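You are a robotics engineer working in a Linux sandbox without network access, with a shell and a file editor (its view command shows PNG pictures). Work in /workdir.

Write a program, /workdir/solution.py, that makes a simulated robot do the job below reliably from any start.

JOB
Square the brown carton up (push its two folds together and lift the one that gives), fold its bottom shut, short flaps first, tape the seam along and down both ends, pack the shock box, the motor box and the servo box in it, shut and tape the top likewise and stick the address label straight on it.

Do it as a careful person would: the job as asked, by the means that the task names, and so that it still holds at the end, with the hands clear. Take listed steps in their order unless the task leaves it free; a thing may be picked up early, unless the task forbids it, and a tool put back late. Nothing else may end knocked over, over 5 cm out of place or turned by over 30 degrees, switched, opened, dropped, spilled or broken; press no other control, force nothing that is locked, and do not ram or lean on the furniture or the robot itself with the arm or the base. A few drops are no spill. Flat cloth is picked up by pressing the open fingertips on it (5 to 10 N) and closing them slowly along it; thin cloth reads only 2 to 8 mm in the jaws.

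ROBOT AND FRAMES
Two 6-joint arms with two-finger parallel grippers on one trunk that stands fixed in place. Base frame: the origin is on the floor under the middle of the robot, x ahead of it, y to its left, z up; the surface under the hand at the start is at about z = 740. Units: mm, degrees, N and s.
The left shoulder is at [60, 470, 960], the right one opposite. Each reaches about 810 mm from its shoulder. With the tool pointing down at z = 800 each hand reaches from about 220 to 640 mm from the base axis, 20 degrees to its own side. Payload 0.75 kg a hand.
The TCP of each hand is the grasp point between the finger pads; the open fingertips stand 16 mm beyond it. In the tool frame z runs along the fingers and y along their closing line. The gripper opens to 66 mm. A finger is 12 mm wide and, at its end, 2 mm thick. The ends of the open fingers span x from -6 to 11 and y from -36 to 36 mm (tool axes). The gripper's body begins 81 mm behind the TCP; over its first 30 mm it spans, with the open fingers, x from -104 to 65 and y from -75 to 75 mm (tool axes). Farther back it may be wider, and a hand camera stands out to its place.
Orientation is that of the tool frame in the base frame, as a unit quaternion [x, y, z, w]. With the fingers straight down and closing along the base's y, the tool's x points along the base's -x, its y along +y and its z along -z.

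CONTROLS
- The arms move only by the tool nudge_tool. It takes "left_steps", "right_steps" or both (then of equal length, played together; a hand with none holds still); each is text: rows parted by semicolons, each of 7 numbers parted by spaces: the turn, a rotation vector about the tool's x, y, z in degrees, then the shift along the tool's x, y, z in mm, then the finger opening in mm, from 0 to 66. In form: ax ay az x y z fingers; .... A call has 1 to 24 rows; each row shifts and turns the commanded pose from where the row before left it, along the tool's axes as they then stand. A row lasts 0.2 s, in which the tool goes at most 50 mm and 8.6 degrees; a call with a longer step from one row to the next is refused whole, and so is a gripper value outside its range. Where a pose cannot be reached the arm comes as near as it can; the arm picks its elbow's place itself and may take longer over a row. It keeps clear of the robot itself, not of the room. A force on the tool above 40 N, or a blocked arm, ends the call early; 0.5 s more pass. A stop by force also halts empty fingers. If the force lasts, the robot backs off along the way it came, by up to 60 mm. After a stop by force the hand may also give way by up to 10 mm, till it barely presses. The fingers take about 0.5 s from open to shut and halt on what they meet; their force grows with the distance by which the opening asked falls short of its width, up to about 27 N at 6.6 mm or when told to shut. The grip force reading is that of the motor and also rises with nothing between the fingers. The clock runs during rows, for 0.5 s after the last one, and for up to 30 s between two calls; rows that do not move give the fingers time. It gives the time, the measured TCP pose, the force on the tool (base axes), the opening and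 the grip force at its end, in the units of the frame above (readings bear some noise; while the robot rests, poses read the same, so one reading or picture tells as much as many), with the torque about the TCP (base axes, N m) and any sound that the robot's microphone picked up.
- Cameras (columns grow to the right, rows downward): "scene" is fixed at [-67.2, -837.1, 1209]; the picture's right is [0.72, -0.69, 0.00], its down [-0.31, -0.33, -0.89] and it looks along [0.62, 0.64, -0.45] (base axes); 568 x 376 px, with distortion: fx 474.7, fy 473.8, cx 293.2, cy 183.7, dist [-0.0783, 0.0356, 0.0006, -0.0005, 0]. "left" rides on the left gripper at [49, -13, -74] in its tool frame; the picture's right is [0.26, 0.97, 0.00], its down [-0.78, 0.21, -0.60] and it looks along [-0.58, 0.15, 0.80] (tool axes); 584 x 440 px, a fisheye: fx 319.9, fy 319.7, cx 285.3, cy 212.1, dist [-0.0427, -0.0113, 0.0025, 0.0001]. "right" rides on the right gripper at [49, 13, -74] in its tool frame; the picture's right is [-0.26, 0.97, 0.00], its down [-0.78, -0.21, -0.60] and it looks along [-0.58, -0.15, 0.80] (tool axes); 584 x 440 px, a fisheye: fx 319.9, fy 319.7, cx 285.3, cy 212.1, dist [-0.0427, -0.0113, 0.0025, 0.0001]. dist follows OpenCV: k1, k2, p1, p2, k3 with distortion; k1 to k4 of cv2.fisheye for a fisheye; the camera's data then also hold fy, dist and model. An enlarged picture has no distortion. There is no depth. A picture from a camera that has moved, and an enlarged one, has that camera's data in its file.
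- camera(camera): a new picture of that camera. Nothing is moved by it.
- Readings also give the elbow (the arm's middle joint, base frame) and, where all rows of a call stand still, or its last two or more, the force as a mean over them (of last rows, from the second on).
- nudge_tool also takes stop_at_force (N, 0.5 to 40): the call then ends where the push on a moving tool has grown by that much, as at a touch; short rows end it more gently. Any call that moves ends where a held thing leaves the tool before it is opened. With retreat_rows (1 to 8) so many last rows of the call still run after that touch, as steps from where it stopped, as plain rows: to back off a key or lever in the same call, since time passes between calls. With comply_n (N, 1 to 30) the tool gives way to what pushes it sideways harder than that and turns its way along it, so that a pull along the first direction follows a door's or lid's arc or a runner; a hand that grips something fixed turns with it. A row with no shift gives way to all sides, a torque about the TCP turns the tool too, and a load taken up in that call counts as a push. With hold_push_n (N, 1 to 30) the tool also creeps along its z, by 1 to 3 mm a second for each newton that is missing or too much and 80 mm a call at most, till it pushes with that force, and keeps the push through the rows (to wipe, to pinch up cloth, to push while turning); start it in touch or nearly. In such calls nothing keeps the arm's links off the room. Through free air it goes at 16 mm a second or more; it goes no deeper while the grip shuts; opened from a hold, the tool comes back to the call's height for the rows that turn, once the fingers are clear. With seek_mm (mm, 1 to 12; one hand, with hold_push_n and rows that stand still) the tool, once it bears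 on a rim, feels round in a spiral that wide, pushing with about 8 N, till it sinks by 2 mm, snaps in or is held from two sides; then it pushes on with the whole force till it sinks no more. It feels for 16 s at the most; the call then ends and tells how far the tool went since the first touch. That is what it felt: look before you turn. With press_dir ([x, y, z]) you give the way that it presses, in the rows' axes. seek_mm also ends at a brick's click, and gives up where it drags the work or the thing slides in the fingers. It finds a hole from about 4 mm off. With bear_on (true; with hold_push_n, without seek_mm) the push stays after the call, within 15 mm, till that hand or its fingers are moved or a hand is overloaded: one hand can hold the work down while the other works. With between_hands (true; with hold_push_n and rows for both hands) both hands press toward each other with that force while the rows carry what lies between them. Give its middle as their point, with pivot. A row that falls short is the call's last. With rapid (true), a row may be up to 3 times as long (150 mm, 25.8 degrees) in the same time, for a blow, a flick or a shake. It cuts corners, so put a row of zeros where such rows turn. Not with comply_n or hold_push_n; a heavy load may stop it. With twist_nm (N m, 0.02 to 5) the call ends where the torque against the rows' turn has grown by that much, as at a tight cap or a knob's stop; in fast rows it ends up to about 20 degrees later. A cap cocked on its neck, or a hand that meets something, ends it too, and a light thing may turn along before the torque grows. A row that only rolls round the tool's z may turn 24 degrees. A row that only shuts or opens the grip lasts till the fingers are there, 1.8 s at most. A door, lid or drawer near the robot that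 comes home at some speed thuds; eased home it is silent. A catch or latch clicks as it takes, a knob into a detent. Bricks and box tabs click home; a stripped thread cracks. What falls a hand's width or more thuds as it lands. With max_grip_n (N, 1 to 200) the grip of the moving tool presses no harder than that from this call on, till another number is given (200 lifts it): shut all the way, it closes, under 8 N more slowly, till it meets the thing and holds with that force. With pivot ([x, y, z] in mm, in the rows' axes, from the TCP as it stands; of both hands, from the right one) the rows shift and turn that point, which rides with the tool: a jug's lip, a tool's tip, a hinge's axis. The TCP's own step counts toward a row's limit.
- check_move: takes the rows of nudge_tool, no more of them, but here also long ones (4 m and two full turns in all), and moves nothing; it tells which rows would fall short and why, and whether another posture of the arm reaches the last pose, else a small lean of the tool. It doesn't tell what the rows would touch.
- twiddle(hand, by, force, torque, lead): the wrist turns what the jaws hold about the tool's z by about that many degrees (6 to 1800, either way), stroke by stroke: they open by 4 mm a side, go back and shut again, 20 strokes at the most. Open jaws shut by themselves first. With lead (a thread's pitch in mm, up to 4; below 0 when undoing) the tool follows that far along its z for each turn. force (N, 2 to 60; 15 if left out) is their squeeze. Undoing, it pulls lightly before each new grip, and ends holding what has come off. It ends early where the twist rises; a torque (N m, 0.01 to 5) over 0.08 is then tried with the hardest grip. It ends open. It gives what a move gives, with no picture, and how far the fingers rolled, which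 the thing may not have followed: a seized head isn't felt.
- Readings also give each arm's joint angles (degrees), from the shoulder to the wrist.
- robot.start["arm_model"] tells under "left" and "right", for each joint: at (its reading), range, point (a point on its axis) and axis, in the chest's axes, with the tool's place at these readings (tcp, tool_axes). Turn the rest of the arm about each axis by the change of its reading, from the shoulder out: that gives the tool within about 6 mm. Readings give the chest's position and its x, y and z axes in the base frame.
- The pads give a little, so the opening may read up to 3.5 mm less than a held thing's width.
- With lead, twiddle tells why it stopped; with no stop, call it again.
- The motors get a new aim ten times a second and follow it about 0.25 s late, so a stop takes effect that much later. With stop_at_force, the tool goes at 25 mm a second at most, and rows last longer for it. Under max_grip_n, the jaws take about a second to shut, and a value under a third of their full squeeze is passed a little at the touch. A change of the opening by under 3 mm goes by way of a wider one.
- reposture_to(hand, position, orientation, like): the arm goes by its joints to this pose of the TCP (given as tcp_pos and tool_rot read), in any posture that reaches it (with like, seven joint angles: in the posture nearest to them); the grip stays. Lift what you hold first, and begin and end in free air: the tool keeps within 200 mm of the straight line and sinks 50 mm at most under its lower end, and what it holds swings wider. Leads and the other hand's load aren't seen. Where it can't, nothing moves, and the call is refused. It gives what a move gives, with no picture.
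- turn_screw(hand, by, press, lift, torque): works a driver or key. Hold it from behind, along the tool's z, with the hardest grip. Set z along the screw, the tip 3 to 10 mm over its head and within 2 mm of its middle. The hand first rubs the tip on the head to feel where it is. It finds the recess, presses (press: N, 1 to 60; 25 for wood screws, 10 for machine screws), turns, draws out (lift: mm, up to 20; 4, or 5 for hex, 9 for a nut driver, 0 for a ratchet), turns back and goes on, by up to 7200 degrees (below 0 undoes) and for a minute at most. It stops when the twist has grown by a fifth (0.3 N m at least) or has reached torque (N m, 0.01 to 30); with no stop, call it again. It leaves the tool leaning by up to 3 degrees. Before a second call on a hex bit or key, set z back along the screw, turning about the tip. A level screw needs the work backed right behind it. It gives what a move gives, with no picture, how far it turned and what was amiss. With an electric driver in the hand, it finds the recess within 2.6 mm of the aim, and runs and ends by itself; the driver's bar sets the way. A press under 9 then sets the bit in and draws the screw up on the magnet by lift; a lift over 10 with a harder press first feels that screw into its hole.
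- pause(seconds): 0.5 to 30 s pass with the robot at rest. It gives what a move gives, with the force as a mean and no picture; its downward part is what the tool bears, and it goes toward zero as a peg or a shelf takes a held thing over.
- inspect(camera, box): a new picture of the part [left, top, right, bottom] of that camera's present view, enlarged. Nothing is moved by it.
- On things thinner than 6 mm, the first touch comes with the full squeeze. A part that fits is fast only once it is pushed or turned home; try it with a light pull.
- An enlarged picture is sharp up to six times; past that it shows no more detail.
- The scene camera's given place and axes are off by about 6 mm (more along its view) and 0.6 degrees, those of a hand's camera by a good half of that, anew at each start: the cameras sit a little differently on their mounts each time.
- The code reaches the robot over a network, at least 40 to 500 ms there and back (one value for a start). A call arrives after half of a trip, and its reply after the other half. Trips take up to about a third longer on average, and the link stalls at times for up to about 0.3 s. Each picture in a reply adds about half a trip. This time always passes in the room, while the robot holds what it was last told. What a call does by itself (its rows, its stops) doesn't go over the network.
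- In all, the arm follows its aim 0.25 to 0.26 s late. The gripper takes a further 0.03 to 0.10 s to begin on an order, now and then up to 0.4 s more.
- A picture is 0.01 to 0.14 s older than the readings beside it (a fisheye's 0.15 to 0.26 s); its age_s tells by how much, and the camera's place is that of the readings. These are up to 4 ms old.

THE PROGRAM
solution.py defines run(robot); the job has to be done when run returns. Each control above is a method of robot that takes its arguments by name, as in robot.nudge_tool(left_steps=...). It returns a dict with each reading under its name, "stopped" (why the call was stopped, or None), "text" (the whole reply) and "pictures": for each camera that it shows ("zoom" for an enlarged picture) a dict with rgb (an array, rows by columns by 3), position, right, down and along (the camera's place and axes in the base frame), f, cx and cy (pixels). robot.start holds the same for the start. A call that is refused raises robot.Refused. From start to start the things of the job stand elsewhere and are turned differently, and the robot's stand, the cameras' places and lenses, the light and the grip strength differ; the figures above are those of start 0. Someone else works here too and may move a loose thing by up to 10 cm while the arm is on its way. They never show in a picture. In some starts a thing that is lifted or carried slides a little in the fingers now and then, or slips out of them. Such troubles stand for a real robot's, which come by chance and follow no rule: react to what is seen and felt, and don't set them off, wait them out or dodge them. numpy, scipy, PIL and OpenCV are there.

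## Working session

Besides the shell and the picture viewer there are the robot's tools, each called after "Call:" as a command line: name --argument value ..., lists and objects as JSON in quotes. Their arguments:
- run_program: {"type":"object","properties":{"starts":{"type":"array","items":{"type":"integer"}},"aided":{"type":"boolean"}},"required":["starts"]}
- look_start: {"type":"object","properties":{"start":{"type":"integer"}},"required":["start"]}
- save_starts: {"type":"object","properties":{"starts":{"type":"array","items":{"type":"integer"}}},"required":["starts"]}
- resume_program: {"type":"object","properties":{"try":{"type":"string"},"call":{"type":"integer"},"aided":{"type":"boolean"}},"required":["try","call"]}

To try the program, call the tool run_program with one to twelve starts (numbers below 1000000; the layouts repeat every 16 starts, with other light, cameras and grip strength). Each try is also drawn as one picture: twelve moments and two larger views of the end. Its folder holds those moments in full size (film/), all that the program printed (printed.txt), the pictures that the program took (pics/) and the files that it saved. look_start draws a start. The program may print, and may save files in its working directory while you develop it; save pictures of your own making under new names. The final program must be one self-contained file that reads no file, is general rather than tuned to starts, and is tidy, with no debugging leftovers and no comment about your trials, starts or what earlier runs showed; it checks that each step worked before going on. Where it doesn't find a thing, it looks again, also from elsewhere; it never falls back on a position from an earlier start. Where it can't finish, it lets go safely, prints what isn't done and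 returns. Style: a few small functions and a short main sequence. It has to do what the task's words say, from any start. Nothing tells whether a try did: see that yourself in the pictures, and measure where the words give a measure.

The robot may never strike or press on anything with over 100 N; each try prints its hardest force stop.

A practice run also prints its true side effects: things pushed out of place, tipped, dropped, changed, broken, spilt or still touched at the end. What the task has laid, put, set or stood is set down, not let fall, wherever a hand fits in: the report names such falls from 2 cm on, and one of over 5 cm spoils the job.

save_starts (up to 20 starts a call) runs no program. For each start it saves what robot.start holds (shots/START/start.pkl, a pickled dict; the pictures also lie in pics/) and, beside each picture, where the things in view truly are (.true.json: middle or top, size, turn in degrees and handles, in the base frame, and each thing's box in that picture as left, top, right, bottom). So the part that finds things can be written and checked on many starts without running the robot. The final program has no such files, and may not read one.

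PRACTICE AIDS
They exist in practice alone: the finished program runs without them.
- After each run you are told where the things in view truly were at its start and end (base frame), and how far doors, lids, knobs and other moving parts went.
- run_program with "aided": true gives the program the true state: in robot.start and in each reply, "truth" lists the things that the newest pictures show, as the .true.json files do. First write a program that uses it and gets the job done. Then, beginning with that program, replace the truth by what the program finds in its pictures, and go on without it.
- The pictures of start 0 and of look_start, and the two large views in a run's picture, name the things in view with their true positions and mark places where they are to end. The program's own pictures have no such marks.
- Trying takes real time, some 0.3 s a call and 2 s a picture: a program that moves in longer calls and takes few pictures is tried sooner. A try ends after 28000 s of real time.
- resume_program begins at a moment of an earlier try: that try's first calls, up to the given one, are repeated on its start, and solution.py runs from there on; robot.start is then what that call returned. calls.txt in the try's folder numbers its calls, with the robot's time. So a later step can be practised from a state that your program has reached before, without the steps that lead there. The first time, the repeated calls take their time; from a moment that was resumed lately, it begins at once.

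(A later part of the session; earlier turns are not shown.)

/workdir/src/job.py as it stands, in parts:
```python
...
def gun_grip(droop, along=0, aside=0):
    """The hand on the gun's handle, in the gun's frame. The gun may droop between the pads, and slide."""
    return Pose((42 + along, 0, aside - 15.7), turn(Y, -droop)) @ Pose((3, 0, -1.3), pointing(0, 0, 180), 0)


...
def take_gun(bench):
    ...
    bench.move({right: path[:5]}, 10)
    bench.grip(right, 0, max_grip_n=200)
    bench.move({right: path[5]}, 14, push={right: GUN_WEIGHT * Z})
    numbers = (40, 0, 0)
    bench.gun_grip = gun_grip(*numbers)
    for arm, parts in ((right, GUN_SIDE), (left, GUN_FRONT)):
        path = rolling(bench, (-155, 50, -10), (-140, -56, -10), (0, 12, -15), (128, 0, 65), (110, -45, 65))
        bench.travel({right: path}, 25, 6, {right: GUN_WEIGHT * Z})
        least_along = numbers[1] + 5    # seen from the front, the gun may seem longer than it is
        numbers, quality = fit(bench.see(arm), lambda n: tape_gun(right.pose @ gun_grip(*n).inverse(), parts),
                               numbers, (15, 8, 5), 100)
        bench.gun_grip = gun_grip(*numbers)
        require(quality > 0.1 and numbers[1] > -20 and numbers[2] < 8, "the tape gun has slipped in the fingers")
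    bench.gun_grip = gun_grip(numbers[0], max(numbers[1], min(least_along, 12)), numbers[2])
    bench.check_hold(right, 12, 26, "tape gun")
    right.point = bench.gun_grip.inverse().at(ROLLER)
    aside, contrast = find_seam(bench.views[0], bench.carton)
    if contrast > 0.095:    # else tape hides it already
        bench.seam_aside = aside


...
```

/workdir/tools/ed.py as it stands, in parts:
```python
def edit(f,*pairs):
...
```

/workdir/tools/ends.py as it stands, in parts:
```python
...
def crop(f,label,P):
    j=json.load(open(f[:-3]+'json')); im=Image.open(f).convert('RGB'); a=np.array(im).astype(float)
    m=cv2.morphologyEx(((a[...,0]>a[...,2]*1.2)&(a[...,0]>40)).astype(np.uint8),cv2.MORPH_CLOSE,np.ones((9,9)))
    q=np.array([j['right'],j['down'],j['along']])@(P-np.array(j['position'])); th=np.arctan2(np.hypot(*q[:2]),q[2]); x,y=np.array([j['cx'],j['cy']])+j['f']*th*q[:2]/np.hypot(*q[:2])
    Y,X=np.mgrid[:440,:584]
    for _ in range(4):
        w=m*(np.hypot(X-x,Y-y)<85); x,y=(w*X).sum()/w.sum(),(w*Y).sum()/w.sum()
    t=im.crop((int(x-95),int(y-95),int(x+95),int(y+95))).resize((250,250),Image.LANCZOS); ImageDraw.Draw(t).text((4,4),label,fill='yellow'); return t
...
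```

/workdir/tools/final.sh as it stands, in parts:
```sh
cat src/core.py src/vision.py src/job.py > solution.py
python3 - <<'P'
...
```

```bash
cd /workdir && python3 - <<'P'
import sys; sys.path.insert(0,'tools')
from ed import edit
edit('src/job.py',
"        least_along = numbers[1] + 5    # seen from the front, the gun may seem longer than it is\n","        before = numbers\n",
"                               numbers, (15, 8, 5), 100)","                               before, (15, 8, 5), 100)",
"    bench.gun_grip = gun_grip(numbers[0], max(numbers[1], min(least_along, 12)), numbers[2])\n",
"    along = max(numbers[1], min(before[1] + 5, 12))    # seen from the front, the gun may seem longer than it is\n    bench.gun_grip = gun_grip(numbers[0], along, numbers[2])\n")
P
timeout 100 sh -c 'python3 tools/mk.py : && GAM=53 python3 tools/dry.py 3 12 | head -1 | cut -c1-200'; bash tools/final.sh | tail -1; cp solution.py tmp/solution_079.py; diff tmp/solution_078.py solution.py; sed -i 's|/w.sum(),(w\*Y).sum()/w.sum()|/max(w.sum(),1),(w*Y).sum()/max(w.sum(),1)|' tools/ends.py; python3 tools/ends.py 078
```

```text
3:W-278,1143s,451  12:W-261,1155s,456  
[] 1475 120
682c682
<         views, shift = [], Y * (0, 30, -30, 15)[self.tried]
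---
>         views, shift = [], Y * (0, 30, -30, 15, -15, 45)[self.tried]
777c777
<         for self.tried in range(4):
---
>         for self.tried in range(6):
859c859
<     height = (right.pose.p - at_edge(0, 0).p)[2] + (3, 6, 2, 12)[bench.tried]
---
>     height = (right.pose.p - at_edge(0, 0).p)[2] + (3, 6, 2, 12, 4, 8)[bench.tried]
970c970
< def pinch_long_flap(bench, side, yaw, angle, tilts=(70, 62, 78), along=30):
---
> def pinch_long_flap(bench, side, yaw, angle, tilts, along):
1005c1005
<     roll, release = pinch_long_flap(bench, side, yaw, 76)
---
>     roll, release = pinch_long_flap(bench, side, yaw, 76, (70, 62, 78, 86)[:3 + bench.tried], 30)
1036c1036,1037
<     if bench.flaps[NEAR] < 30:
---
>     far_flap_out_of_reach = bench.tried > 1 and bench.flaps[FAR] < 38 and bench.carton.yaw > 108
>     if bench.flaps[NEAR] < 30 or far_flap_out_of_reach:
1143a1145
>         before = numbers
1145c1147
<                                numbers, (15, 8, 5), 100)
---
>                                before, (15, 8, 5), 100)
1147a1150,1151
>     along = max(numbers[1], min(before[1] + 5, 12))    # seen from the front, the gun may seem longer than it is
>     bench.gun_grip = gun_grip(numbers[0], along, numbers[2])
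1169a1174
>     firmer = 2 * (bench.tried % 3)
1172c1177
<     roll_gun(bench, 4, 0.5, 7.5, *[(-99, 10, -16)] * 10, (-78, 10, -16), aside=2)
---
>     roll_gun(bench, 4, 0.5, 7.5 + firmer, *[(-99, 10, -16)] * 10, (-78, 10, -16), aside=2)
1174c1179
<     require("rip" in roll_gun(bench, 6, 1, 7.5, (0, 10, -15)), "the tape does not take on the seam")
---
>     require("rip" in roll_gun(bench, 6, 1, 7.5 + firmer, (0, 10, -15)), "the tape does not take on the seam")
1181c1186
<     roll_gun(bench, 6, 2, 7, (25, 10, -5), *[(50 + 12.5 * k, 10, 5 + 10 * k) for k in range(5)], aside=2)
---
>     roll_gun(bench, 6, 2, 7 + firmer / 2, (25, 10, -5), *[(50 + 12.5 * k, 10, 5 + 10 * k) for k in range(5)], aside=2)
```

View /workdir/tmp/end_078.png

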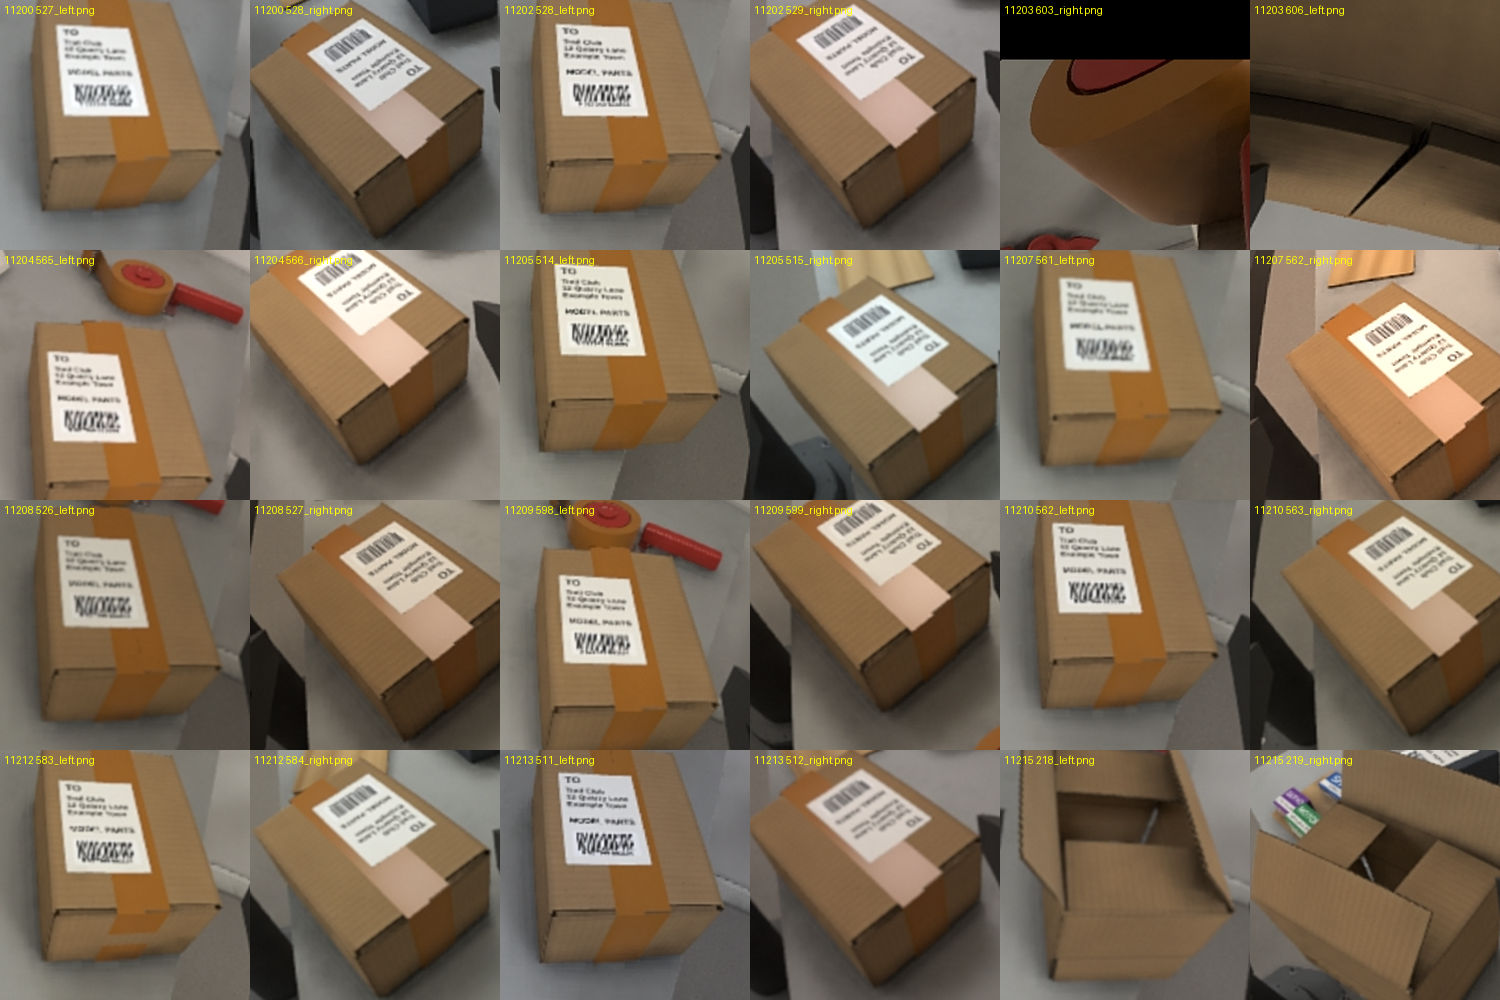

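Call:
run_program --starts '[11203,11215,12809,12812,12815,12803,12801,12806,12811,12814,12807,12802]'

```text
start 11203: the program ran to its end; ended at 1398 s after 491 calls; force stops 0; side effects: none; picture: runs/079_start11203/film.png
truly, at the start (base frame, mm): brown carton middle [430.0, -216.0, 742.0], turned -72.0 degrees; shock box middle [395.0, 44.0, 758.0], turned 92.0 degrees; brown carton inside top [388.0, -230.0, 818.0], turned -72.0 degrees; motor box middle [473.0, 106.0, 767.0], turned 92.0 degrees; servo box middle [477.0, -9.0, 762.0], turned 92.0 degrees; address label middle [608.0, -36.0, 815.0], turned -120.0 degrees; brown carton left bottom flap middle [340.0, -213.0, 748.0], turned to 0.0 degrees (shut 90.0, open 0.0); brown carton front bottom flap middle [346.0, -243.0, 742.0], turned to 0.0 degrees (shut 90.0, open 0.0); brown carton left wall middle [421.0, -187.0, 748.0], turned to 2.0 degrees (shut 90.0, open 0.0); brown carton left top flap middle [501.0, -161.0, 748.0], turned to 0.0 degrees (shut 90.0, open 0.0); brown carton back bottom flap middle [392.0, -386.0, 751.0], turned to 0.0 degrees (shut 90.0, open 0.0); spares board middle [436.0, 55.0, 743.0], turned 92.0 degrees; brown carton front top flap middle [515.0, -188.0, 742.0], turned to 0.0 degrees (shut 90.0, open 0.0); brown carton back wall middle [477.0, -358.0, 751.0], turned to 178.0 degrees (shut 90.0, open 0.0); brown carton back top flap middle [561.0, -331.0, 751.0], turned to 0.0 degrees (shut 90.0, open 0.0); label feeder middle [631.0, -49.0, 777.0], turned -120.0 degrees
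truly, at the end (base frame, mm): brown carton middle [439.0, -243.0, 792.0], turned -64.0 degrees; address label middle [390.0, -259.0, 846.0], turned -154.0 degrees; brown carton left top flap middle [342.0, -216.0, 839.0], turned to 90.0 degrees (shut 90.0, open 0.0); brown carton right top flap middle [401.0, -340.0, 838.0], turned to 91.7 degrees (shut 90.0, open 0.0); brown carton left wall middle [324.0, -183.0, 792.0], turned to 88.7 degrees (shut 90.0, open 0.0); brown carton right wall middle [419.0, -374.0, 792.0], turned to 88.7 degrees (shut 90.0, open 0.0); brown carton front top flap middle [405.0, -260.0, 843.0], turned to 90.3 degrees (shut 90.0, open 0.0); brown carton back top flap middle [337.0, -297.0, 843.0], turned to 89.9 degrees (shut 90.0, open 0.0); red tape gun middle [495.0, -609.0, 769.0], turned 1.0 degrees; spares board middle [436.0, 55.0, 743.0], turned 92.0 degrees; brown carton back wall middle [303.0, -314.0, 792.0], turned to 91.3 degrees (shut 90.0, open 0.0); label feeder middle [631.0, -49.0, 777.0], turned -120.0 degrees
truly, parts that move: brown carton left bottom flap turns from 90 (shut) to 0 (open) degrees: 0 at the start, 0 to 154.1 on the way, 89.7 at the end; brown carton front bottom flap turns from 90 (shut) to 0 (open) degrees: 0 at the start, -3.5 to 90.4 on the way, 90 at the end; brown carton left wall turns from 90 (shut) to 0 (open) degrees: 2 at the start, 2 to 135 on the way, 88.7 at the end; brown carton left top flap turns from 90 (shut) to 0 (open) degrees: 0 at the start, -73.9 to 141.2 on the way, 90 at the end; brown carton back bottom flap turns from 90 (shut) to 0 (open) degrees: 0 at the start, -50.9 to 90.4 on the way, 90 at the end; brown carton front top flap turns from 90 (shut) to 0 (open) degrees: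 0 at the start, -111.8 to 90.4 on the way, 90.3 at the end; brown carton back wall turns from 90 (shut) to 0 (open) degrees: 178 at the start, 45 to 178 on the way, 91.3 at the end; brown carton back top flap turns from 90 (shut) to 0 (open) degrees: 0 at the start, -19.9 to 90.4 on the way, 89.9 at the end
Could not tape the bottom at attempt 1: the tape does not take on the seam
The carton is packed, taped and labelled.

start 11215: the program ran to its end; ended at 1274 s after 498 calls; force stops 0; side effects: none; picture: runs/079_start11215/film.png
truly, at the start (base frame, mm): brown carton middle [488.0, -320.0, 742.0], turned -84.0 degrees; shock box middle [464.0, -8.0, 758.0], turned -81.0 degrees; brown carton inside top [443.0, -324.0, 818.0], turned -84.0 degrees; motor box middle [395.0, -80.0, 767.0], turned -81.0 degrees; servo box middle [376.0, 35.0, 762.0], turned -81.0 degrees; address label middle [611.0, -78.0, 815.0], turned -91.0 degrees; spares board middle [424.0, -24.0, 743.0], turned -81.0 degrees; brown carton front bottom flap middle [399.0, -329.0, 742.0], turned to 0.0 degrees (shut 90.0, open 0.0); brown carton left bottom flap middle [400.0, -299.0, 748.0], turned to 0.0 degrees (shut 90.0, open 0.0); brown carton back bottom flap middle [415.0, -478.0, 751.0], turned to 0.0 degrees (shut 90.0, open 0.0); brown carton right bottom flap middle [422.0, -508.0, 744.0], turned to -0.0 degrees (shut 90.0, open 0.0); brown carton left wall middle [485.0, -290.0, 748.0], turned to 2.0 degrees (shut 90.0, open 0.0); brown carton back wall middle [503.0, -469.0, 751.0], turned to 178.0 degrees (shut 90.0, open 0.0); brown carton left top flap middle [569.0, -281.0, 748.0], turned to 0.0 degrees (shut 90.0, open 0.0); brown carton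 front top flap middle [576.0, -311.0, 742.0], turned to 0.0 degrees (shut 90.0, open 0.0); brown carton back top flap middle [592.0, -460.0, 751.0], turned to 0.0 degrees (shut 90.0, open 0.0)
truly, at the end (base frame, mm): brown carton middle [440.0, -243.0, 792.0], turned -64.0 degrees; address label middle [391.0, -261.0, 845.0], turned -155.0 degrees; brown carton left top flap middle [342.0, -216.0, 839.0], turned to 90.0 degrees (shut 90.0, open 0.0); brown carton right top flap middle [401.0, -340.0, 838.0], turned to 91.7 degrees (shut 90.0, open 0.0); brown carton left wall middle [324.0, -182.0, 792.0], turned to 88.7 degrees (shut 90.0, open 0.0); brown carton right wall middle [418.0, -374.0, 792.0], turned to 88.7 degrees (shut 90.0, open 0.0); brown carton front top flap middle [405.0, -259.0, 843.0], turned to 90.3 degrees (shut 90.0, open 0.0); brown carton back top flap middle [337.0, -296.0, 843.0], turned to 89.9 degrees (shut 90.0, open 0.0); spares board middle [424.0, -23.0, 743.0], turned -81.0 degrees; red tape gun middle [506.0, -642.0, 769.0], turned 1.0 degrees; brown carton back wall middle [303.0, -313.0, 792.0], turned to 91.3 degrees (shut 90.0, open 0.0); label feeder middle [637.0, -78.0, 777.0], turned -91.0 degrees
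truly, parts that move: brown carton front bottom flap turns from 90 (shut) to 0 (open) degrees: 0 at the start, -2.9 to 90.4 on the way, 90 at the end; brown carton left bottom flap turns from 90 (shut) to 0 (open) degrees: 0 at the start, 0 to 154.3 on the way, 89.7 at the end; brown carton back bottom flap turns from 90 (shut) to 0 (open) degrees: 0 at the start, -56.7 to 90.4 on the way, 90 at the end; brown carton right bottom flap turns from 90 (shut) to 0 (open) degrees: -0 at the start, -0.1 to 151 on the way, 89.7 at the end; brown carton left wall turns from 90 (shut) to 0 (open) degrees: 2 at the start, 2 to 135 on the way, 88.7 at the end; brown carton back wall turns from 90 (shut) to 0 (open) degrees: 178 at the start, 45 to 178 on the way, 91.3 at the end; brown carton left top flap turns from 90 (shut) to 0 (open) degrees: 0 at the start, -70.7 to 141.2 on the way, 90 at the end; brown carton front top flap turns from 90 (shut) to 0 (open) degrees: 0 at the start, -104.6 to 90.4 on the way, 90.3 at the end
Could not square the carton up at attempt 1: the right hand does not hold the flap
Could not pack the servo box at attempt 1: stopped in row 4 (right hand): the held thing left the tool; the commanded pose is now the measured one
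The carton is packed, taped and labelled.

start 12809: the program ran to its end; ended at 1313 s after 467 calls; force stops 0; side effects: none; picture: runs/079_start12809/film.png
truly, at the start (base frame, mm): brown carton middle [398.0, -119.0, 742.0], turned -89.0 degrees; shock box middle [346.0, 209.0, 758.0], turned 100.0 degrees; brown carton inside top [353.0, -120.0, 818.0], turned -89.0 degrees; motor box middle [415.0, 282.0, 767.0], turned 100.0 degrees; servo box middle [435.0, 168.0, 762.0], turned 100.0 degrees; address label middle [581.0, 99.0, 815.0], turned -93.0 degrees; brown carton left bottom flap middle [312.0, -91.0, 748.0], turned to 0.0 degrees (shut 90.0, open 0.0); brown carton front bottom flap middle [309.0, -121.0, 742.0], turned to 0.0 degrees (shut 90.0, open 0.0); spares board middle [386.0, 226.0, 743.0], turned 100.0 degrees; brown carton left wall middle [397.0, -89.0, 748.0], turned to 2.0 degrees (shut 90.0, open 0.0); brown carton back bottom flap middle [312.0, -271.0, 751.0], turned to 0.0 degrees (shut 90.0, open 0.0); brown carton back wall middle [401.0, -269.0, 751.0], turned to 178.0 degrees (shut 90.0, open 0.0); brown carton left top flap middle [482.0, -88.0, 748.0], turned to 0.0 degrees (shut 90.0, open 0.0); brown carton front top flap middle [486.0, -118.0, 742.0], turned to 0.0 degrees (shut 90.0, open 0.0); brown carton back top flap middle [490.0, -267.0, 751.0], turned to 0.0 degrees (shut 90.0, open 0.0); label feeder middle [607.0, 98.0, 777.0], turned -93.0 degrees
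truly, at the end (base frame, mm): brown carton middle [434.0, -172.0, 792.0], turned -59.0 degrees; address label middle [390.0, -191.0, 845.0], turned -150.0 degrees; brown carton left top flap middle [335.0, -152.0, 839.0], turned to 90.0 degrees (shut 90.0, open 0.0); brown carton right top flap middle [403.0, -272.0, 838.0], turned to 91.7 degrees (shut 90.0, open 0.0); red tape gun middle [435.0, -462.0, 769.0], turned 5.0 degrees; brown carton left wall middle [315.0, -120.0, 792.0], turned to 88.7 degrees (shut 90.0, open 0.0); brown carton right wall middle [423.0, -304.0, 792.0], turned to 88.7 degrees (shut 90.0, open 0.0); brown carton front top flap middle [401.0, -191.0, 843.0], turned to 90.3 degrees (shut 90.0, open 0.0); brown carton back top flap middle [337.0, -233.0, 843.0], turned to 89.9 degrees (shut 90.0, open 0.0); brown carton back wall middle [304.0, -252.0, 792.0], turned to 91.3 degrees (shut 90.0, open 0.0); spares board middle [386.0, 226.0, 743.0], turned 100.0 degrees; label feeder middle [607.0, 98.0, 777.0], turned -93.0 degrees
truly, parts that move: brown carton left bottom flap turns from 90 (shut) to 0 (open) degrees: 0 at the start, 0 to 159.8 on the way, 89.7 at the end; brown carton front bottom flap turns from 90 (shut) to 0 (open) degrees: 0 at the start, -1.9 to 90.5 on the way, 90 at the end; brown carton left wall turns from 90 (shut) to 0 (open) degrees: 2 at the start, 2 to 135 on the way, 88.7 at the end; brown carton back bottom flap turns from 90 (shut) to 0 (open) degrees: 0 at the start, -56.7 to 90.4 on the way, 90 at the end; brown carton back wall turns from 90 (shut) to 0 (open) degrees: 178 at the start, 45 to 178 on the way, 91.3 at the end; brown carton left top flap turns from 90 (shut) to 0 (open) degrees: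 0 at the start, -73 to 141.2 on the way, 90 at the end; brown carton front top flap turns from 90 (shut) to 0 (open) degrees: 0 at the start, -113.2 to 90.4 on the way, 90.3 at the end; brown carton back top flap turns from 90 (shut) to 0 (open) degrees: 0 at the start, -21.1 to 90.4 on the way, 89.9 at the end
The carton is packed, taped and labelled.

start 12812: the program ran to its end; ended at 1163 s after 455 calls; force stops 0; side effects: none; picture: runs/079_start12812/film.png
truly, at the start (base frame, mm): brown carton middle [410.0, -236.0, 742.0], turned -73.0 degrees; shock box middle [421.0, 56.0, 758.0], turned -105.0 degrees; brown carton inside top [367.0, -249.0, 818.0], turned -73.0 degrees; motor box middle [328.0, 19.0, 767.0], turned -105.0 degrees; servo box middle [359.0, 131.0, 762.0], turned -105.0 degrees; address label middle [559.0, -17.0, 815.0], turned -75.0 degrees; spares board middle [378.0, 57.0, 743.0], turned -105.0 degrees; brown carton left bottom flap middle [320.0, -233.0, 748.0], turned to 0.0 degrees (shut 90.0, open 0.0); brown carton front bottom flap middle [325.0, -263.0, 742.0], turned to 0.0 degrees (shut 90.0, open 0.0); brown carton left wall middle [401.0, -208.0, 748.0], turned to 2.0 degrees (shut 90.0, open 0.0); brown carton back bottom flap middle [370.0, -406.0, 751.0], turned to 0.0 degrees (shut 90.0, open 0.0); label feeder middle [585.0, -11.0, 777.0], turned -75.0 degrees; brown carton back wall middle [454.0, -379.0, 751.0], turned to 178.0 degrees (shut 90.0, open 0.0); brown carton left top flap middle [482.0, -182.0, 748.0], turned to 0.0 degrees (shut 90.0, open 0.0); brown carton right bottom flap middle [382.0, -433.0, 744.0], turned to -0.0 degrees (shut 90.0, open 0.0); brown carton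 front top flap middle [495.0, -210.0, 742.0], turned to 0.0 degrees (shut 90.0, open 0.0)
truly, at the end (base frame, mm): brown carton middle [438.0, -234.0, 792.0], turned -65.0 degrees; address label middle [390.0, -245.0, 846.0], turned -157.0 degrees; brown carton left top flap middle [339.0, -204.0, 839.0], turned to 90.9 degrees (shut 90.0, open 0.0); brown carton right top flap middle [397.0, -329.0, 838.0], turned to 92.0 degrees (shut 90.0, open 0.0); brown carton right wall middle [413.0, -363.0, 792.0], turned to 89.6 degrees (shut 90.0, open 0.0); brown carton left wall middle [323.0, -169.0, 792.0], turned to 89.6 degrees (shut 90.0, open 0.0); brown carton front top flap middle [403.0, -250.0, 843.0], turned to 90.4 degrees (shut 90.0, open 0.0); brown carton back top flap middle [333.0, -283.0, 843.0], turned to 89.9 degrees (shut 90.0, open 0.0); red tape gun middle [459.0, -614.0, 769.0], turned 0.0 degrees; spares board middle [378.0, 57.0, 743.0], turned -105.0 degrees; brown carton back wall middle [299.0, -299.0, 792.0], turned to 90.4 degrees (shut 90.0, open 0.0); label feeder middle [585.0, -11.0, 777.0], turned -75.0 degrees; brown carton back bottom flap middle [333.0, -283.0, 742.0], turned to 90.0 degrees (shut 90.0, open 0.0)
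truly, parts that move: brown carton left bottom flap turns from 90 (shut) to 0 (open) degrees: 0 at the start, 0 to 153.4 on the way, 89.7 at the end; brown carton front bottom flap turns from 90 (shut) to 0 (open) degrees: 0 at the start, -3.5 to 90.5 on the way, 90 at the end; brown carton left wall turns from 90 (shut) to 0 (open) degrees: 2 at the start, 2 to 135 on the way, 89.6 at the end; brown carton back bottom flap turns from 90 (shut) to 0 (open) degrees: 0 at the start, -55.6 to 90.5 on the way, 90 at the end; brown carton back wall turns from 90 (shut) to 0 (open) degrees: 178 at the start, 45 to 178 on the way, 90.4 at the end; brown carton left top flap turns from 90 (shut) to 0 (open) degrees: 0 at the start, -75.4 to 141.1 on the way, 90.9 at the end; brown carton right bottom flap turns from 90 (shut) to 0 (open) degrees: -0 at the start, -0.1 to 153.8 on the way, 89.7 at the end; brown carton front top flap turns from 90 (shut) to 0 (open) degrees: 0 at the start, -108.9 to 90.5 on the way, 90.4 at the end
The carton is packed, taped and labelled.

start 12815: the program ran to its end; ended at 1877 s after 671 calls; force stops 0; side effects: none; picture: runs/079_start12815/film.png
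truly, at the start (base frame, mm): brown carton middle [488.0, -320.0, 742.0], turned -84.0 degrees; shock box middle [464.0, -8.0, 758.0], turned -81.0 degrees; brown carton inside top [443.0, -324.0, 818.0], turned -84.0 degrees; motor box middle [395.0, -80.0, 767.0], turned -81.0 degrees; servo box middle [376.0, 35.0, 762.0], turned -81.0 degrees; address label middle [611.0, -78.0, 815.0], turned -91.0 degrees; brown carton left bottom flap middle [400.0, -299.0, 748.0], turned to 0.0 degrees (shut 90.0, open 0.0); brown carton front bottom flap middle [399.0, -329.0, 742.0], turned to 0.0 degrees (shut 90.0, open 0.0); brown carton back bottom flap middle [415.0, -478.0, 751.0], turned to 0.0 degrees (shut 90.0, open 0.0); brown carton left wall middle [485.0, -290.0, 748.0], turned to 2.0 degrees (shut 90.0, open 0.0); brown carton right bottom flap middle [422.0, -508.0, 744.0], turned to -0.0 degrees (shut 90.0, open 0.0); brown carton back wall middle [503.0, -469.0, 751.0], turned to 178.0 degrees (shut 90.0, open 0.0); spares board middle [424.0, -24.0, 743.0], turned -81.0 degrees; brown carton left top flap middle [569.0, -281.0, 748.0], turned to 0.0 degrees (shut 90.0, open 0.0); brown carton front top flap middle [576.0, -311.0, 742.0], turned to 0.0 degrees (shut 90.0, open 0.0); brown carton back top flap middle [592.0, -460.0, 751.0], turned to 0.0 degrees (shut 90.0, open 0.0)
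truly, at the end (base frame, mm): brown carton middle [438.0, -244.0, 792.0], turned -64.0 degrees; address label middle [392.0, -264.0, 845.0], turned -154.0 degrees; brown carton left top flap middle [340.0, -218.0, 839.0], turned to 90.0 degrees (shut 90.0, open 0.0); brown carton right top flap middle [399.0, -342.0, 838.0], turned to 91.8 degrees (shut 90.0, open 0.0); brown carton left wall middle [322.0, -184.0, 792.0], turned to 88.6 degrees (shut 90.0, open 0.0); brown carton right wall middle [417.0, -376.0, 792.0], turned to 88.6 degrees (shut 90.0, open 0.0); brown carton front top flap middle [403.0, -261.0, 843.0], turned to 90.3 degrees (shut 90.0, open 0.0); brown carton back top flap middle [336.0, -298.0, 843.0], turned to 89.8 degrees (shut 90.0, open 0.0); spares board middle [424.0, -22.0, 743.0], turned -81.0 degrees; red tape gun middle [513.0, -645.0, 769.0], turned -2.0 degrees; brown carton back wall middle [301.0, -315.0, 792.0], turned to 91.4 degrees (shut 90.0, open 0.0); label feeder middle [637.0, -78.0, 777.0], turned -91.0 degrees
truly, parts that move: brown carton left bottom flap turns from 90 (shut) to 0 (open) degrees: 0 at the start, 0 to 158.2 on the way, 89.7 at the end; brown carton front bottom flap turns from 90 (shut) to 0 (open) degrees: 0 at the start, -3.2 to 90.5 on the way, 90 at the end; brown carton back bottom flap turns from 90 (shut) to 0 (open) degrees: 0 at the start, -56.7 to 90.4 on the way, 90 at the end; brown carton left wall turns from 90 (shut) to 0 (open) degrees: 2 at the start, 2 to 135 on the way, 88.6 at the end; brown carton right bottom flap turns from 90 (shut) to 0 (open) degrees: -0 at the start, -0 to 150.1 on the way, 89.7 at the end; brown carton back wall turns from 90 (shut) to 0 (open) degrees: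 178 at the start, 45 to 178 on the way, 91.4 at the end; brown carton left top flap turns from 90 (shut) to 0 (open) degrees: 0 at the start, -70.4 to 141.1 on the way, 90 at the end; brown carton front top flap turns from 90 (shut) to 0 (open) degrees: 0 at the start, -111.1 to 90.4 on the way, 90.3 at the end
Could not tape the bottom at attempt 1: the tape does not take on the left end
Could not tape the top at attempt 1: the tape has a gap
Could not tape the top at attempt 2: the tape does not take on the seam
Could not tape the top at attempt 3: the tape does not take on the seam
The carton is packed, taped and labelled.

start 12803: the program ran to its end; ended at 1640 s after 617 calls; force stops 0; side effects: none; picture: runs/079_start12803/film.png
truly, at the start (base frame, mm): brown carton middle [430.0, -216.0, 742.0], turned -72.0 degrees; shock box middle [395.0, 44.0, 758.0], turned 92.0 degrees; brown carton inside top [388.0, -230.0, 818.0], turned -72.0 degrees; motor box middle [473.0, 106.0, 767.0], turned 92.0 degrees; servo box middle [477.0, -9.0, 762.0], turned 92.0 degrees; address label middle [608.0, -36.0, 815.0], turned -120.0 degrees; brown carton back bottom flap middle [392.0, -386.0, 751.0], turned to 0.0 degrees (shut 90.0, open 0.0); brown carton back wall middle [477.0, -358.0, 751.0], turned to 178.0 degrees (shut 90.0, open 0.0); brown carton back top flap middle [561.0, -331.0, 751.0], turned to 0.0 degrees (shut 90.0, open 0.0); brown carton front bottom flap middle [346.0, -243.0, 742.0], turned to 0.0 degrees (shut 90.0, open 0.0); brown carton left bottom flap middle [340.0, -213.0, 748.0], turned to 0.0 degrees (shut 90.0, open 0.0); brown carton left wall middle [421.0, -187.0, 748.0], turned to 2.0 degrees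 (shut 90.0, open 0.0); spares board middle [436.0, 55.0, 743.0], turned 92.0 degrees; brown carton front top flap middle [515.0, -188.0, 742.0], turned to 0.0 degrees (shut 90.0, open 0.0); brown carton left top flap middle [501.0, -161.0, 748.0], turned to 0.0 degrees (shut 90.0, open 0.0); red tape gun middle [488.0, -603.0, 769.0], turned 2.0 degrees
truly, at the end (base frame, mm): brown carton middle [439.0, -243.0, 792.0], turned -64.0 degrees; address label middle [388.0, -258.0, 845.0], turned -155.0 degrees; brown carton left top flap middle [341.0, -215.0, 839.0], turned to 90.0 degrees (shut 90.0, open 0.0); brown carton right top flap middle [400.0, -340.0, 838.0], turned to 91.5 degrees (shut 90.0, open 0.0); brown carton left wall middle [324.0, -181.0, 792.0], turned to 88.6 degrees (shut 90.0, open 0.0); brown carton right wall middle [417.0, -374.0, 792.0], turned to 88.6 degrees (shut 90.0, open 0.0); brown carton front top flap middle [405.0, -259.0, 843.0], turned to 90.3 degrees (shut 90.0, open 0.0); brown carton back top flap middle [336.0, -296.0, 843.0], turned to 89.8 degrees (shut 90.0, open 0.0); spares board middle [436.0, 55.0, 743.0], turned 92.0 degrees; red tape gun middle [502.0, -604.0, 769.0], turned 0.0 degrees; brown carton back wall middle [302.0, -312.0, 792.0], turned to 91.4 degrees (shut 90.0, open 0.0); label feeder middle [631.0, -49.0, 777.0], turned -120.0 degrees
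truly, parts that move: brown carton back bottom flap turns from 90 (shut) to 0 (open) degrees: 0 at the start, -51.6 to 90.4 on the way, 90 at the end; brown carton back wall turns from 90 (shut) to 0 (open) degrees: 178 at the start, 45 to 178 on the way, 91.4 at the end; brown carton back top flap turns from 90 (shut) to 0 (open) degrees: 0 at the start, -19.6 to 90.4 on the way, 89.8 at the end; brown carton front bottom flap turns from 90 (shut) to 0 (open) degrees: 0 at the start, -3 to 90.4 on the way, 90 at the end; brown carton left bottom flap turns from 90 (shut) to 0 (open) degrees: 0 at the start, 0 to 154.9 on the way, 89.7 at the end; brown carton left wall turns from 90 (shut) to 0 (open) degrees: 2 at the start, 2 to 135 on the way, 88.6 at the end; brown carton front top flap turns from 90 (shut) to 0 (open) degrees: 0 at the start, -114.3 to 90.4 on the way, 90.3 at the end; brown carton left top flap turns from 90 (shut) to 0 (open) degrees: 0 at the start, -71.8 to 141.1 on the way, 90 at the end
Could not pack the motor box at attempt 1: stopped in row 4 (right hand): the held thing left the tool; the commanded pose is now the measured one
Could not tape the top at attempt 1: the tape does not take on the right end
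Could not tape the top at attempt 2: the tape does not take on the right end
Could not tape the top at attempt 3: the tape does not take on the right end
The carton is packed, taped and labelled.

start 12801: the program ran to its end; ended at 1183 s after 462 calls; force stops 0; side effects: none; picture: runs/079_start12801/film.png
truly, at the start (base frame, mm): brown carton middle [375.0, -240.0, 742.0], turned -90.0 degrees; shock box middle [379.0, 163.0, 758.0], turned -76.0 degrees; brown carton inside top [330.0, -240.0, 818.0], turned -90.0 degrees; motor box middle [317.0, 85.0, 767.0], turned -76.0 degrees; servo box middle [288.0, 197.0, 762.0], turned -76.0 degrees; address label middle [494.0, -15.0, 815.0], turned -90.0 degrees; spares board middle [341.0, 143.0, 743.0], turned -76.0 degrees; brown carton left wall middle [375.0, -210.0, 748.0], turned to 2.0 degrees (shut 90.0, open 0.0); brown carton left bottom flap middle [290.0, -210.0, 748.0], turned to 0.0 degrees (shut 90.0, open 0.0); brown carton left top flap middle [460.0, -210.0, 748.0], turned to 0.0 degrees (shut 90.0, open 0.0); brown carton front bottom flap middle [286.0, -240.0, 742.0], turned to 0.0 degrees (shut 90.0, open 0.0); brown carton front top flap middle [464.0, -240.0, 742.0], turned to 0.0 degrees (shut 90.0, open 0.0); label feeder middle [520.0, -15.0, 777.0], turned -90.0 degrees; brown carton back wall middle [375.0, -390.0, 751.0], turned to 178.0 degrees (shut 90.0, open 0.0); brown carton back bottom flap middle [286.0, -390.0, 751.0], turned to 0.0 degrees (shut 90.0, open 0.0); brown carton back top flap middle [464.0, -390.0, 751.0], turned to 0.0 degrees (shut 90.0, open 0.0)
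truly, at the end (base frame, mm): brown carton middle [430.0, -188.0, 792.0], turned -61.0 degrees; address label middle [384.0, -207.0, 845.0], turned -152.0 degrees; brown carton left top flap middle [331.0, -166.0, 839.0], turned to 90.0 degrees (shut 90.0, open 0.0); brown carton right top flap middle [396.0, -287.0, 838.0], turned to 91.6 degrees (shut 90.0, open 0.0); brown carton left wall middle [312.0, -133.0, 792.0], turned to 88.7 degrees (shut 90.0, open 0.0); brown carton right wall middle [415.0, -320.0, 792.0], turned to 88.7 degrees (shut 90.0, open 0.0); brown carton front top flap middle [396.0, -206.0, 843.0], turned to 90.3 degrees (shut 90.0, open 0.0); brown carton back top flap middle [330.0, -246.0, 843.0], turned to 89.9 degrees (shut 90.0, open 0.0); red tape gun middle [413.0, -632.0, 769.0], turned 0.0 degrees; label feeder middle [520.0, -15.0, 777.0], turned -90.0 degrees; spares board middle [341.0, 143.0, 743.0], turned -76.0 degrees; brown carton back wall middle [297.0, -264.0, 792.0], turned to 91.3 degrees (shut 90.0, open 0.0); orange t-shirt middle [620.0, 184.0, 775.0], its own corners (two of the hem, then the upper outer ends) [[625.0, 265.0, 742.0], [643.0, 189.0, 741.0], [522.0, 168.0, 741.0], [693.0, 245.0, 743.0]], the middle of its top edge [568.0, 92.0, 742.0], 17% lying open
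truly, parts that move: brown carton left wall turns from 90 (shut) to 0 (open) degrees: 2 at the start, 2 to 135 on the way, 88.7 at the end; brown carton left bottom flap turns from 90 (shut) to 0 (open) degrees: 0 at the start, 0 to 156.4 on the way, 89.7 at the end; brown carton left top flap turns from 90 (shut) to 0 (open) degrees: 0 at the start, -73.8 to 141.2 on the way, 90 at the end; brown carton front bottom flap turns from 90 (shut) to 0 (open) degrees: 0 at the start, -2.2 to 90.4 on the way, 90 at the end; brown carton front top flap turns from 90 (shut) to 0 (open) degrees: 0 at the start, -111.3 to 90.4 on the way, 90.3 at the end; brown carton back wall turns from 90 (shut) to 0 (open) degrees: 178 at the start, 45 to 178 on the way, 91.3 at the end; brown carton back bottom flap turns from 90 (shut) to 0 (open) degrees: 0 at the start, -55.6 to 90.4 on the way, 90 at the end; brown carton back top flap turns from 90 (shut) to 0 (open) degrees: 0 at the start, -20.1 to 90.4 on the way, 89.9 at the end
The carton is packed, taped and labelled.

start 12806: the program ran to its end; ended at 1339 s after 495 calls; force stops 0; side effects: none; picture: runs/079_start12806/film.png
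truly, at the start (base frame, mm): brown carton middle [503.0, -113.0, 742.0], turned -97.0 degrees; shock box middle [409.0, 196.0, 758.0], turned -77.0 degrees; brown carton inside top [459.0, -108.0, 818.0], turned -97.0 degrees; motor box middle [344.0, 120.0, 767.0], turned -77.0 degrees; servo box middle [319.0, 233.0, 762.0], turned -77.0 degrees; address label middle [585.0, 154.0, 815.0], turned -96.0 degrees; spares board middle [370.0, 177.0, 743.0], turned -77.0 degrees; brown carton front bottom flap middle [415.0, -103.0, 742.0], turned to 0.0 degrees (shut 90.0, open 0.0); brown carton left bottom flap middle [423.0, -73.0, 748.0], turned to 0.0 degrees (shut 90.0, open 0.0); brown carton back bottom flap middle [398.0, -252.0, 751.0], turned to 0.0 degrees (shut 90.0, open 0.0); label feeder middle [611.0, 151.0, 777.0], turned -96.0 degrees; brown carton left wall middle [507.0, -83.0, 748.0], turned to 2.0 degrees (shut 90.0, open 0.0); brown carton back wall middle [486.0, -262.0, 751.0], turned to 178.0 degrees (shut 90.0, open 0.0); brown carton left top flap middle [591.0, -93.0, 748.0], turned to 0.0 degrees (shut 90.0, open 0.0); orange t-shirt middle [670.0, 334.0, 775.0], its own corners (two of the hem, then the upper outer ends) [[675.0, 415.0, 742.0], [693.0, 339.0, 741.0], [572.0, 318.0, 741.0], [743.0, 395.0, 743.0]], the middle of its top edge [618.0, 242.0, 742.0], 17% lying open; brown carton front top flap middle [592.0, -124.0, 742.0], turned to 0.0 degrees (shut 90.0, open 0.0)
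truly, at the end (base frame, mm): brown carton middle [440.0, -171.0, 792.0], turned -60.0 degrees; address label middle [391.0, -189.0, 845.0], turned -151.0 degrees; brown carton right top flap middle [409.0, -271.0, 838.0], turned to 91.8 degrees (shut 90.0, open 0.0); brown carton left top flap middle [340.0, -152.0, 839.0], turned to 90.0 degrees (shut 90.0, open 0.0); red tape gun middle [442.0, -480.0, 769.0], turned -12.0 degrees; brown carton right wall middle [429.0, -303.0, 792.0], turned to 88.7 degrees (shut 90.0, open 0.0); brown carton left wall middle [320.0, -119.0, 792.0], turned to 88.7 degrees (shut 90.0, open 0.0); brown carton back top flap middle [342.0, -232.0, 843.0], turned to 89.8 degrees (shut 90.0, open 0.0); brown carton front top flap middle [407.0, -190.0, 843.0], turned to 90.3 degrees (shut 90.0, open 0.0); brown carton back wall middle [309.0, -252.0, 792.0], turned to 91.3 degrees (shut 90.0, open 0.0); spares board middle [370.0, 177.0, 743.0], turned -77.0 degrees; label feeder middle [611.0, 151.0, 777.0], turned -96.0 degrees
truly, parts that move: brown carton front bottom flap turns from 90 (shut) to 0 (open) degrees: 0 at the start, -2.7 to 90.4 on the way, 90 at the end; brown carton left bottom flap turns from 90 (shut) to 0 (open) degrees: 0 at the start, 0 to 157.9 on the way, 89.7 at the end; brown carton back bottom flap turns from 90 (shut) to 0 (open) degrees: 0 at the start, -53.8 to 90.4 on the way, 90 at the end; brown carton left wall turns from 90 (shut) to 0 (open) degrees: 2 at the start, 2 to 135 on the way, 88.7 at the end; brown carton back wall turns from 90 (shut) to 0 (open) degrees: 178 at the start, 45 to 178 on the way, 91.3 at the end; brown carton left top flap turns from 90 (shut) to 0 (open) degrees: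 0 at the start, -73.6 to 141.2 on the way, 90 at the end; brown carton front top flap turns from 90 (shut) to 0 (open) degrees: 0 at the start, -114.3 to 90.4 on the way, 90.3 at the end; brown carton back top flap turns from 90 (shut) to 0 (open) degrees: 0 at the start, -20.7 to 90.4 on the way, 89.8 at the end
Could not pack the motor box at attempt 1: stopped in row 5 (right hand): the held thing left the tool; the commanded pose is now the measured one
The carton is packed, taped and labelled.

start 12811: the program ran to its end; ended at 1201 s after 443 calls; force stops 0; side effects: none; picture: runs/079_start12811/film.png
truly, at the start (base frame, mm): brown carton middle [486.0, -229.0, 742.0], turned -102.0 degrees; shock box middle [405.0, 49.0, 758.0], turned -104.0 degrees; brown carton inside top [442.0, -220.0, 818.0], turned -102.0 degrees; motor box middle [313.0, 10.0, 767.0], turned -104.0 degrees; servo box middle [341.0, 122.0, 762.0], turned -104.0 degrees; address label middle [525.0, 11.0, 815.0], turned -78.0 degrees; spares board middle [362.0, 49.0, 743.0], turned -104.0 degrees; brown carton back wall middle [454.0, -376.0, 751.0], turned to 178.0 degrees (shut 90.0, open 0.0); brown carton back top flap middle [541.0, -394.0, 751.0], turned to 0.0 degrees (shut 90.0, open 0.0); brown carton back bottom flap middle [367.0, -357.0, 751.0], turned to 0.0 degrees (shut 90.0, open 0.0); brown carton right bottom flap middle [365.0, -387.0, 744.0], turned to -0.0 degrees (shut 90.0, open 0.0); label feeder middle [551.0, 16.0, 777.0], turned -78.0 degrees; red tape gun middle [436.0, -556.0, 769.0], turned 6.0 degrees; brown carton left wall middle [492.0, -200.0, 748.0], turned to 2.0 degrees (shut 90.0, open 0.0); brown carton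 front top flap middle [572.0, -248.0, 742.0], turned to 0.0 degrees (shut 90.0, open 0.0); brown carton front bottom flap middle [399.0, -210.0, 742.0], turned to 0.0 degrees (shut 90.0, open 0.0)
truly, at the end (base frame, mm): brown carton middle [440.0, -241.0, 792.0], turned -64.0 degrees; address label middle [393.0, -259.0, 845.0], turned -155.0 degrees; brown carton left top flap middle [342.0, -213.0, 839.0], turned to 90.0 degrees (shut 90.0, open 0.0); brown carton right top flap middle [400.0, -338.0, 838.0], turned to 91.2 degrees (shut 90.0, open 0.0); red tape gun middle [439.0, -548.0, 769.0], turned 12.0 degrees; brown carton left wall middle [325.0, -179.0, 792.0], turned to 88.7 degrees (shut 90.0, open 0.0); brown carton right wall middle [417.0, -372.0, 792.0], turned to 88.7 degrees (shut 90.0, open 0.0); brown carton front top flap middle [405.0, -258.0, 843.0], turned to 90.3 degrees (shut 90.0, open 0.0); brown carton back top flap middle [337.0, -294.0, 843.0], turned to 89.9 degrees (shut 90.0, open 0.0); spares board middle [362.0, 49.0, 743.0], turned -104.0 degrees; label feeder middle [551.0, 16.0, 777.0], turned -78.0 degrees; brown carton back wall middle [302.0, -310.0, 792.0], turned to 91.3 degrees (shut 90.0, open 0.0)
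truly, parts that move: brown carton back wall turns from 90 (shut) to 0 (open) degrees: 178 at the start, 45 to 178 on the way, 91.3 at the end; brown carton back top flap turns from 90 (shut) to 0 (open) degrees: 0 at the start, -20.5 to 90.4 on the way, 89.9 at the end; brown carton back bottom flap turns from 90 (shut) to 0 (open) degrees: 0 at the start, -55.9 to 90.4 on the way, 90 at the end; brown carton right bottom flap turns from 90 (shut) to 0 (open) degrees: -0 at the start, -0 to 152.2 on the way, 89.7 at the end; brown carton left wall turns from 90 (shut) to 0 (open) degrees: 2 at the start, 2 to 135 on the way, 88.7 at the end; brown carton front top flap turns from 90 (shut) to 0 (open) degrees: 0 at the start, -112.7 to 90.4 on the way, 90.3 at the end; brown carton front bottom flap turns from 90 (shut) to 0 (open) degrees: 0 at the start, -2.4 to 90.4 on the way, 90 at the end; brown carton left bottom flap turns from 90 (shut) to 0 (open) degrees: 0 at the start, 0 to 155.8 on the way, 89.7 at the end
The carton is packed, taped and labelled.

start 12814: the program ran to its end; ended at 1255 s after 467 calls; force stops 0; side effects: none; picture: runs/079_start12814/film.png
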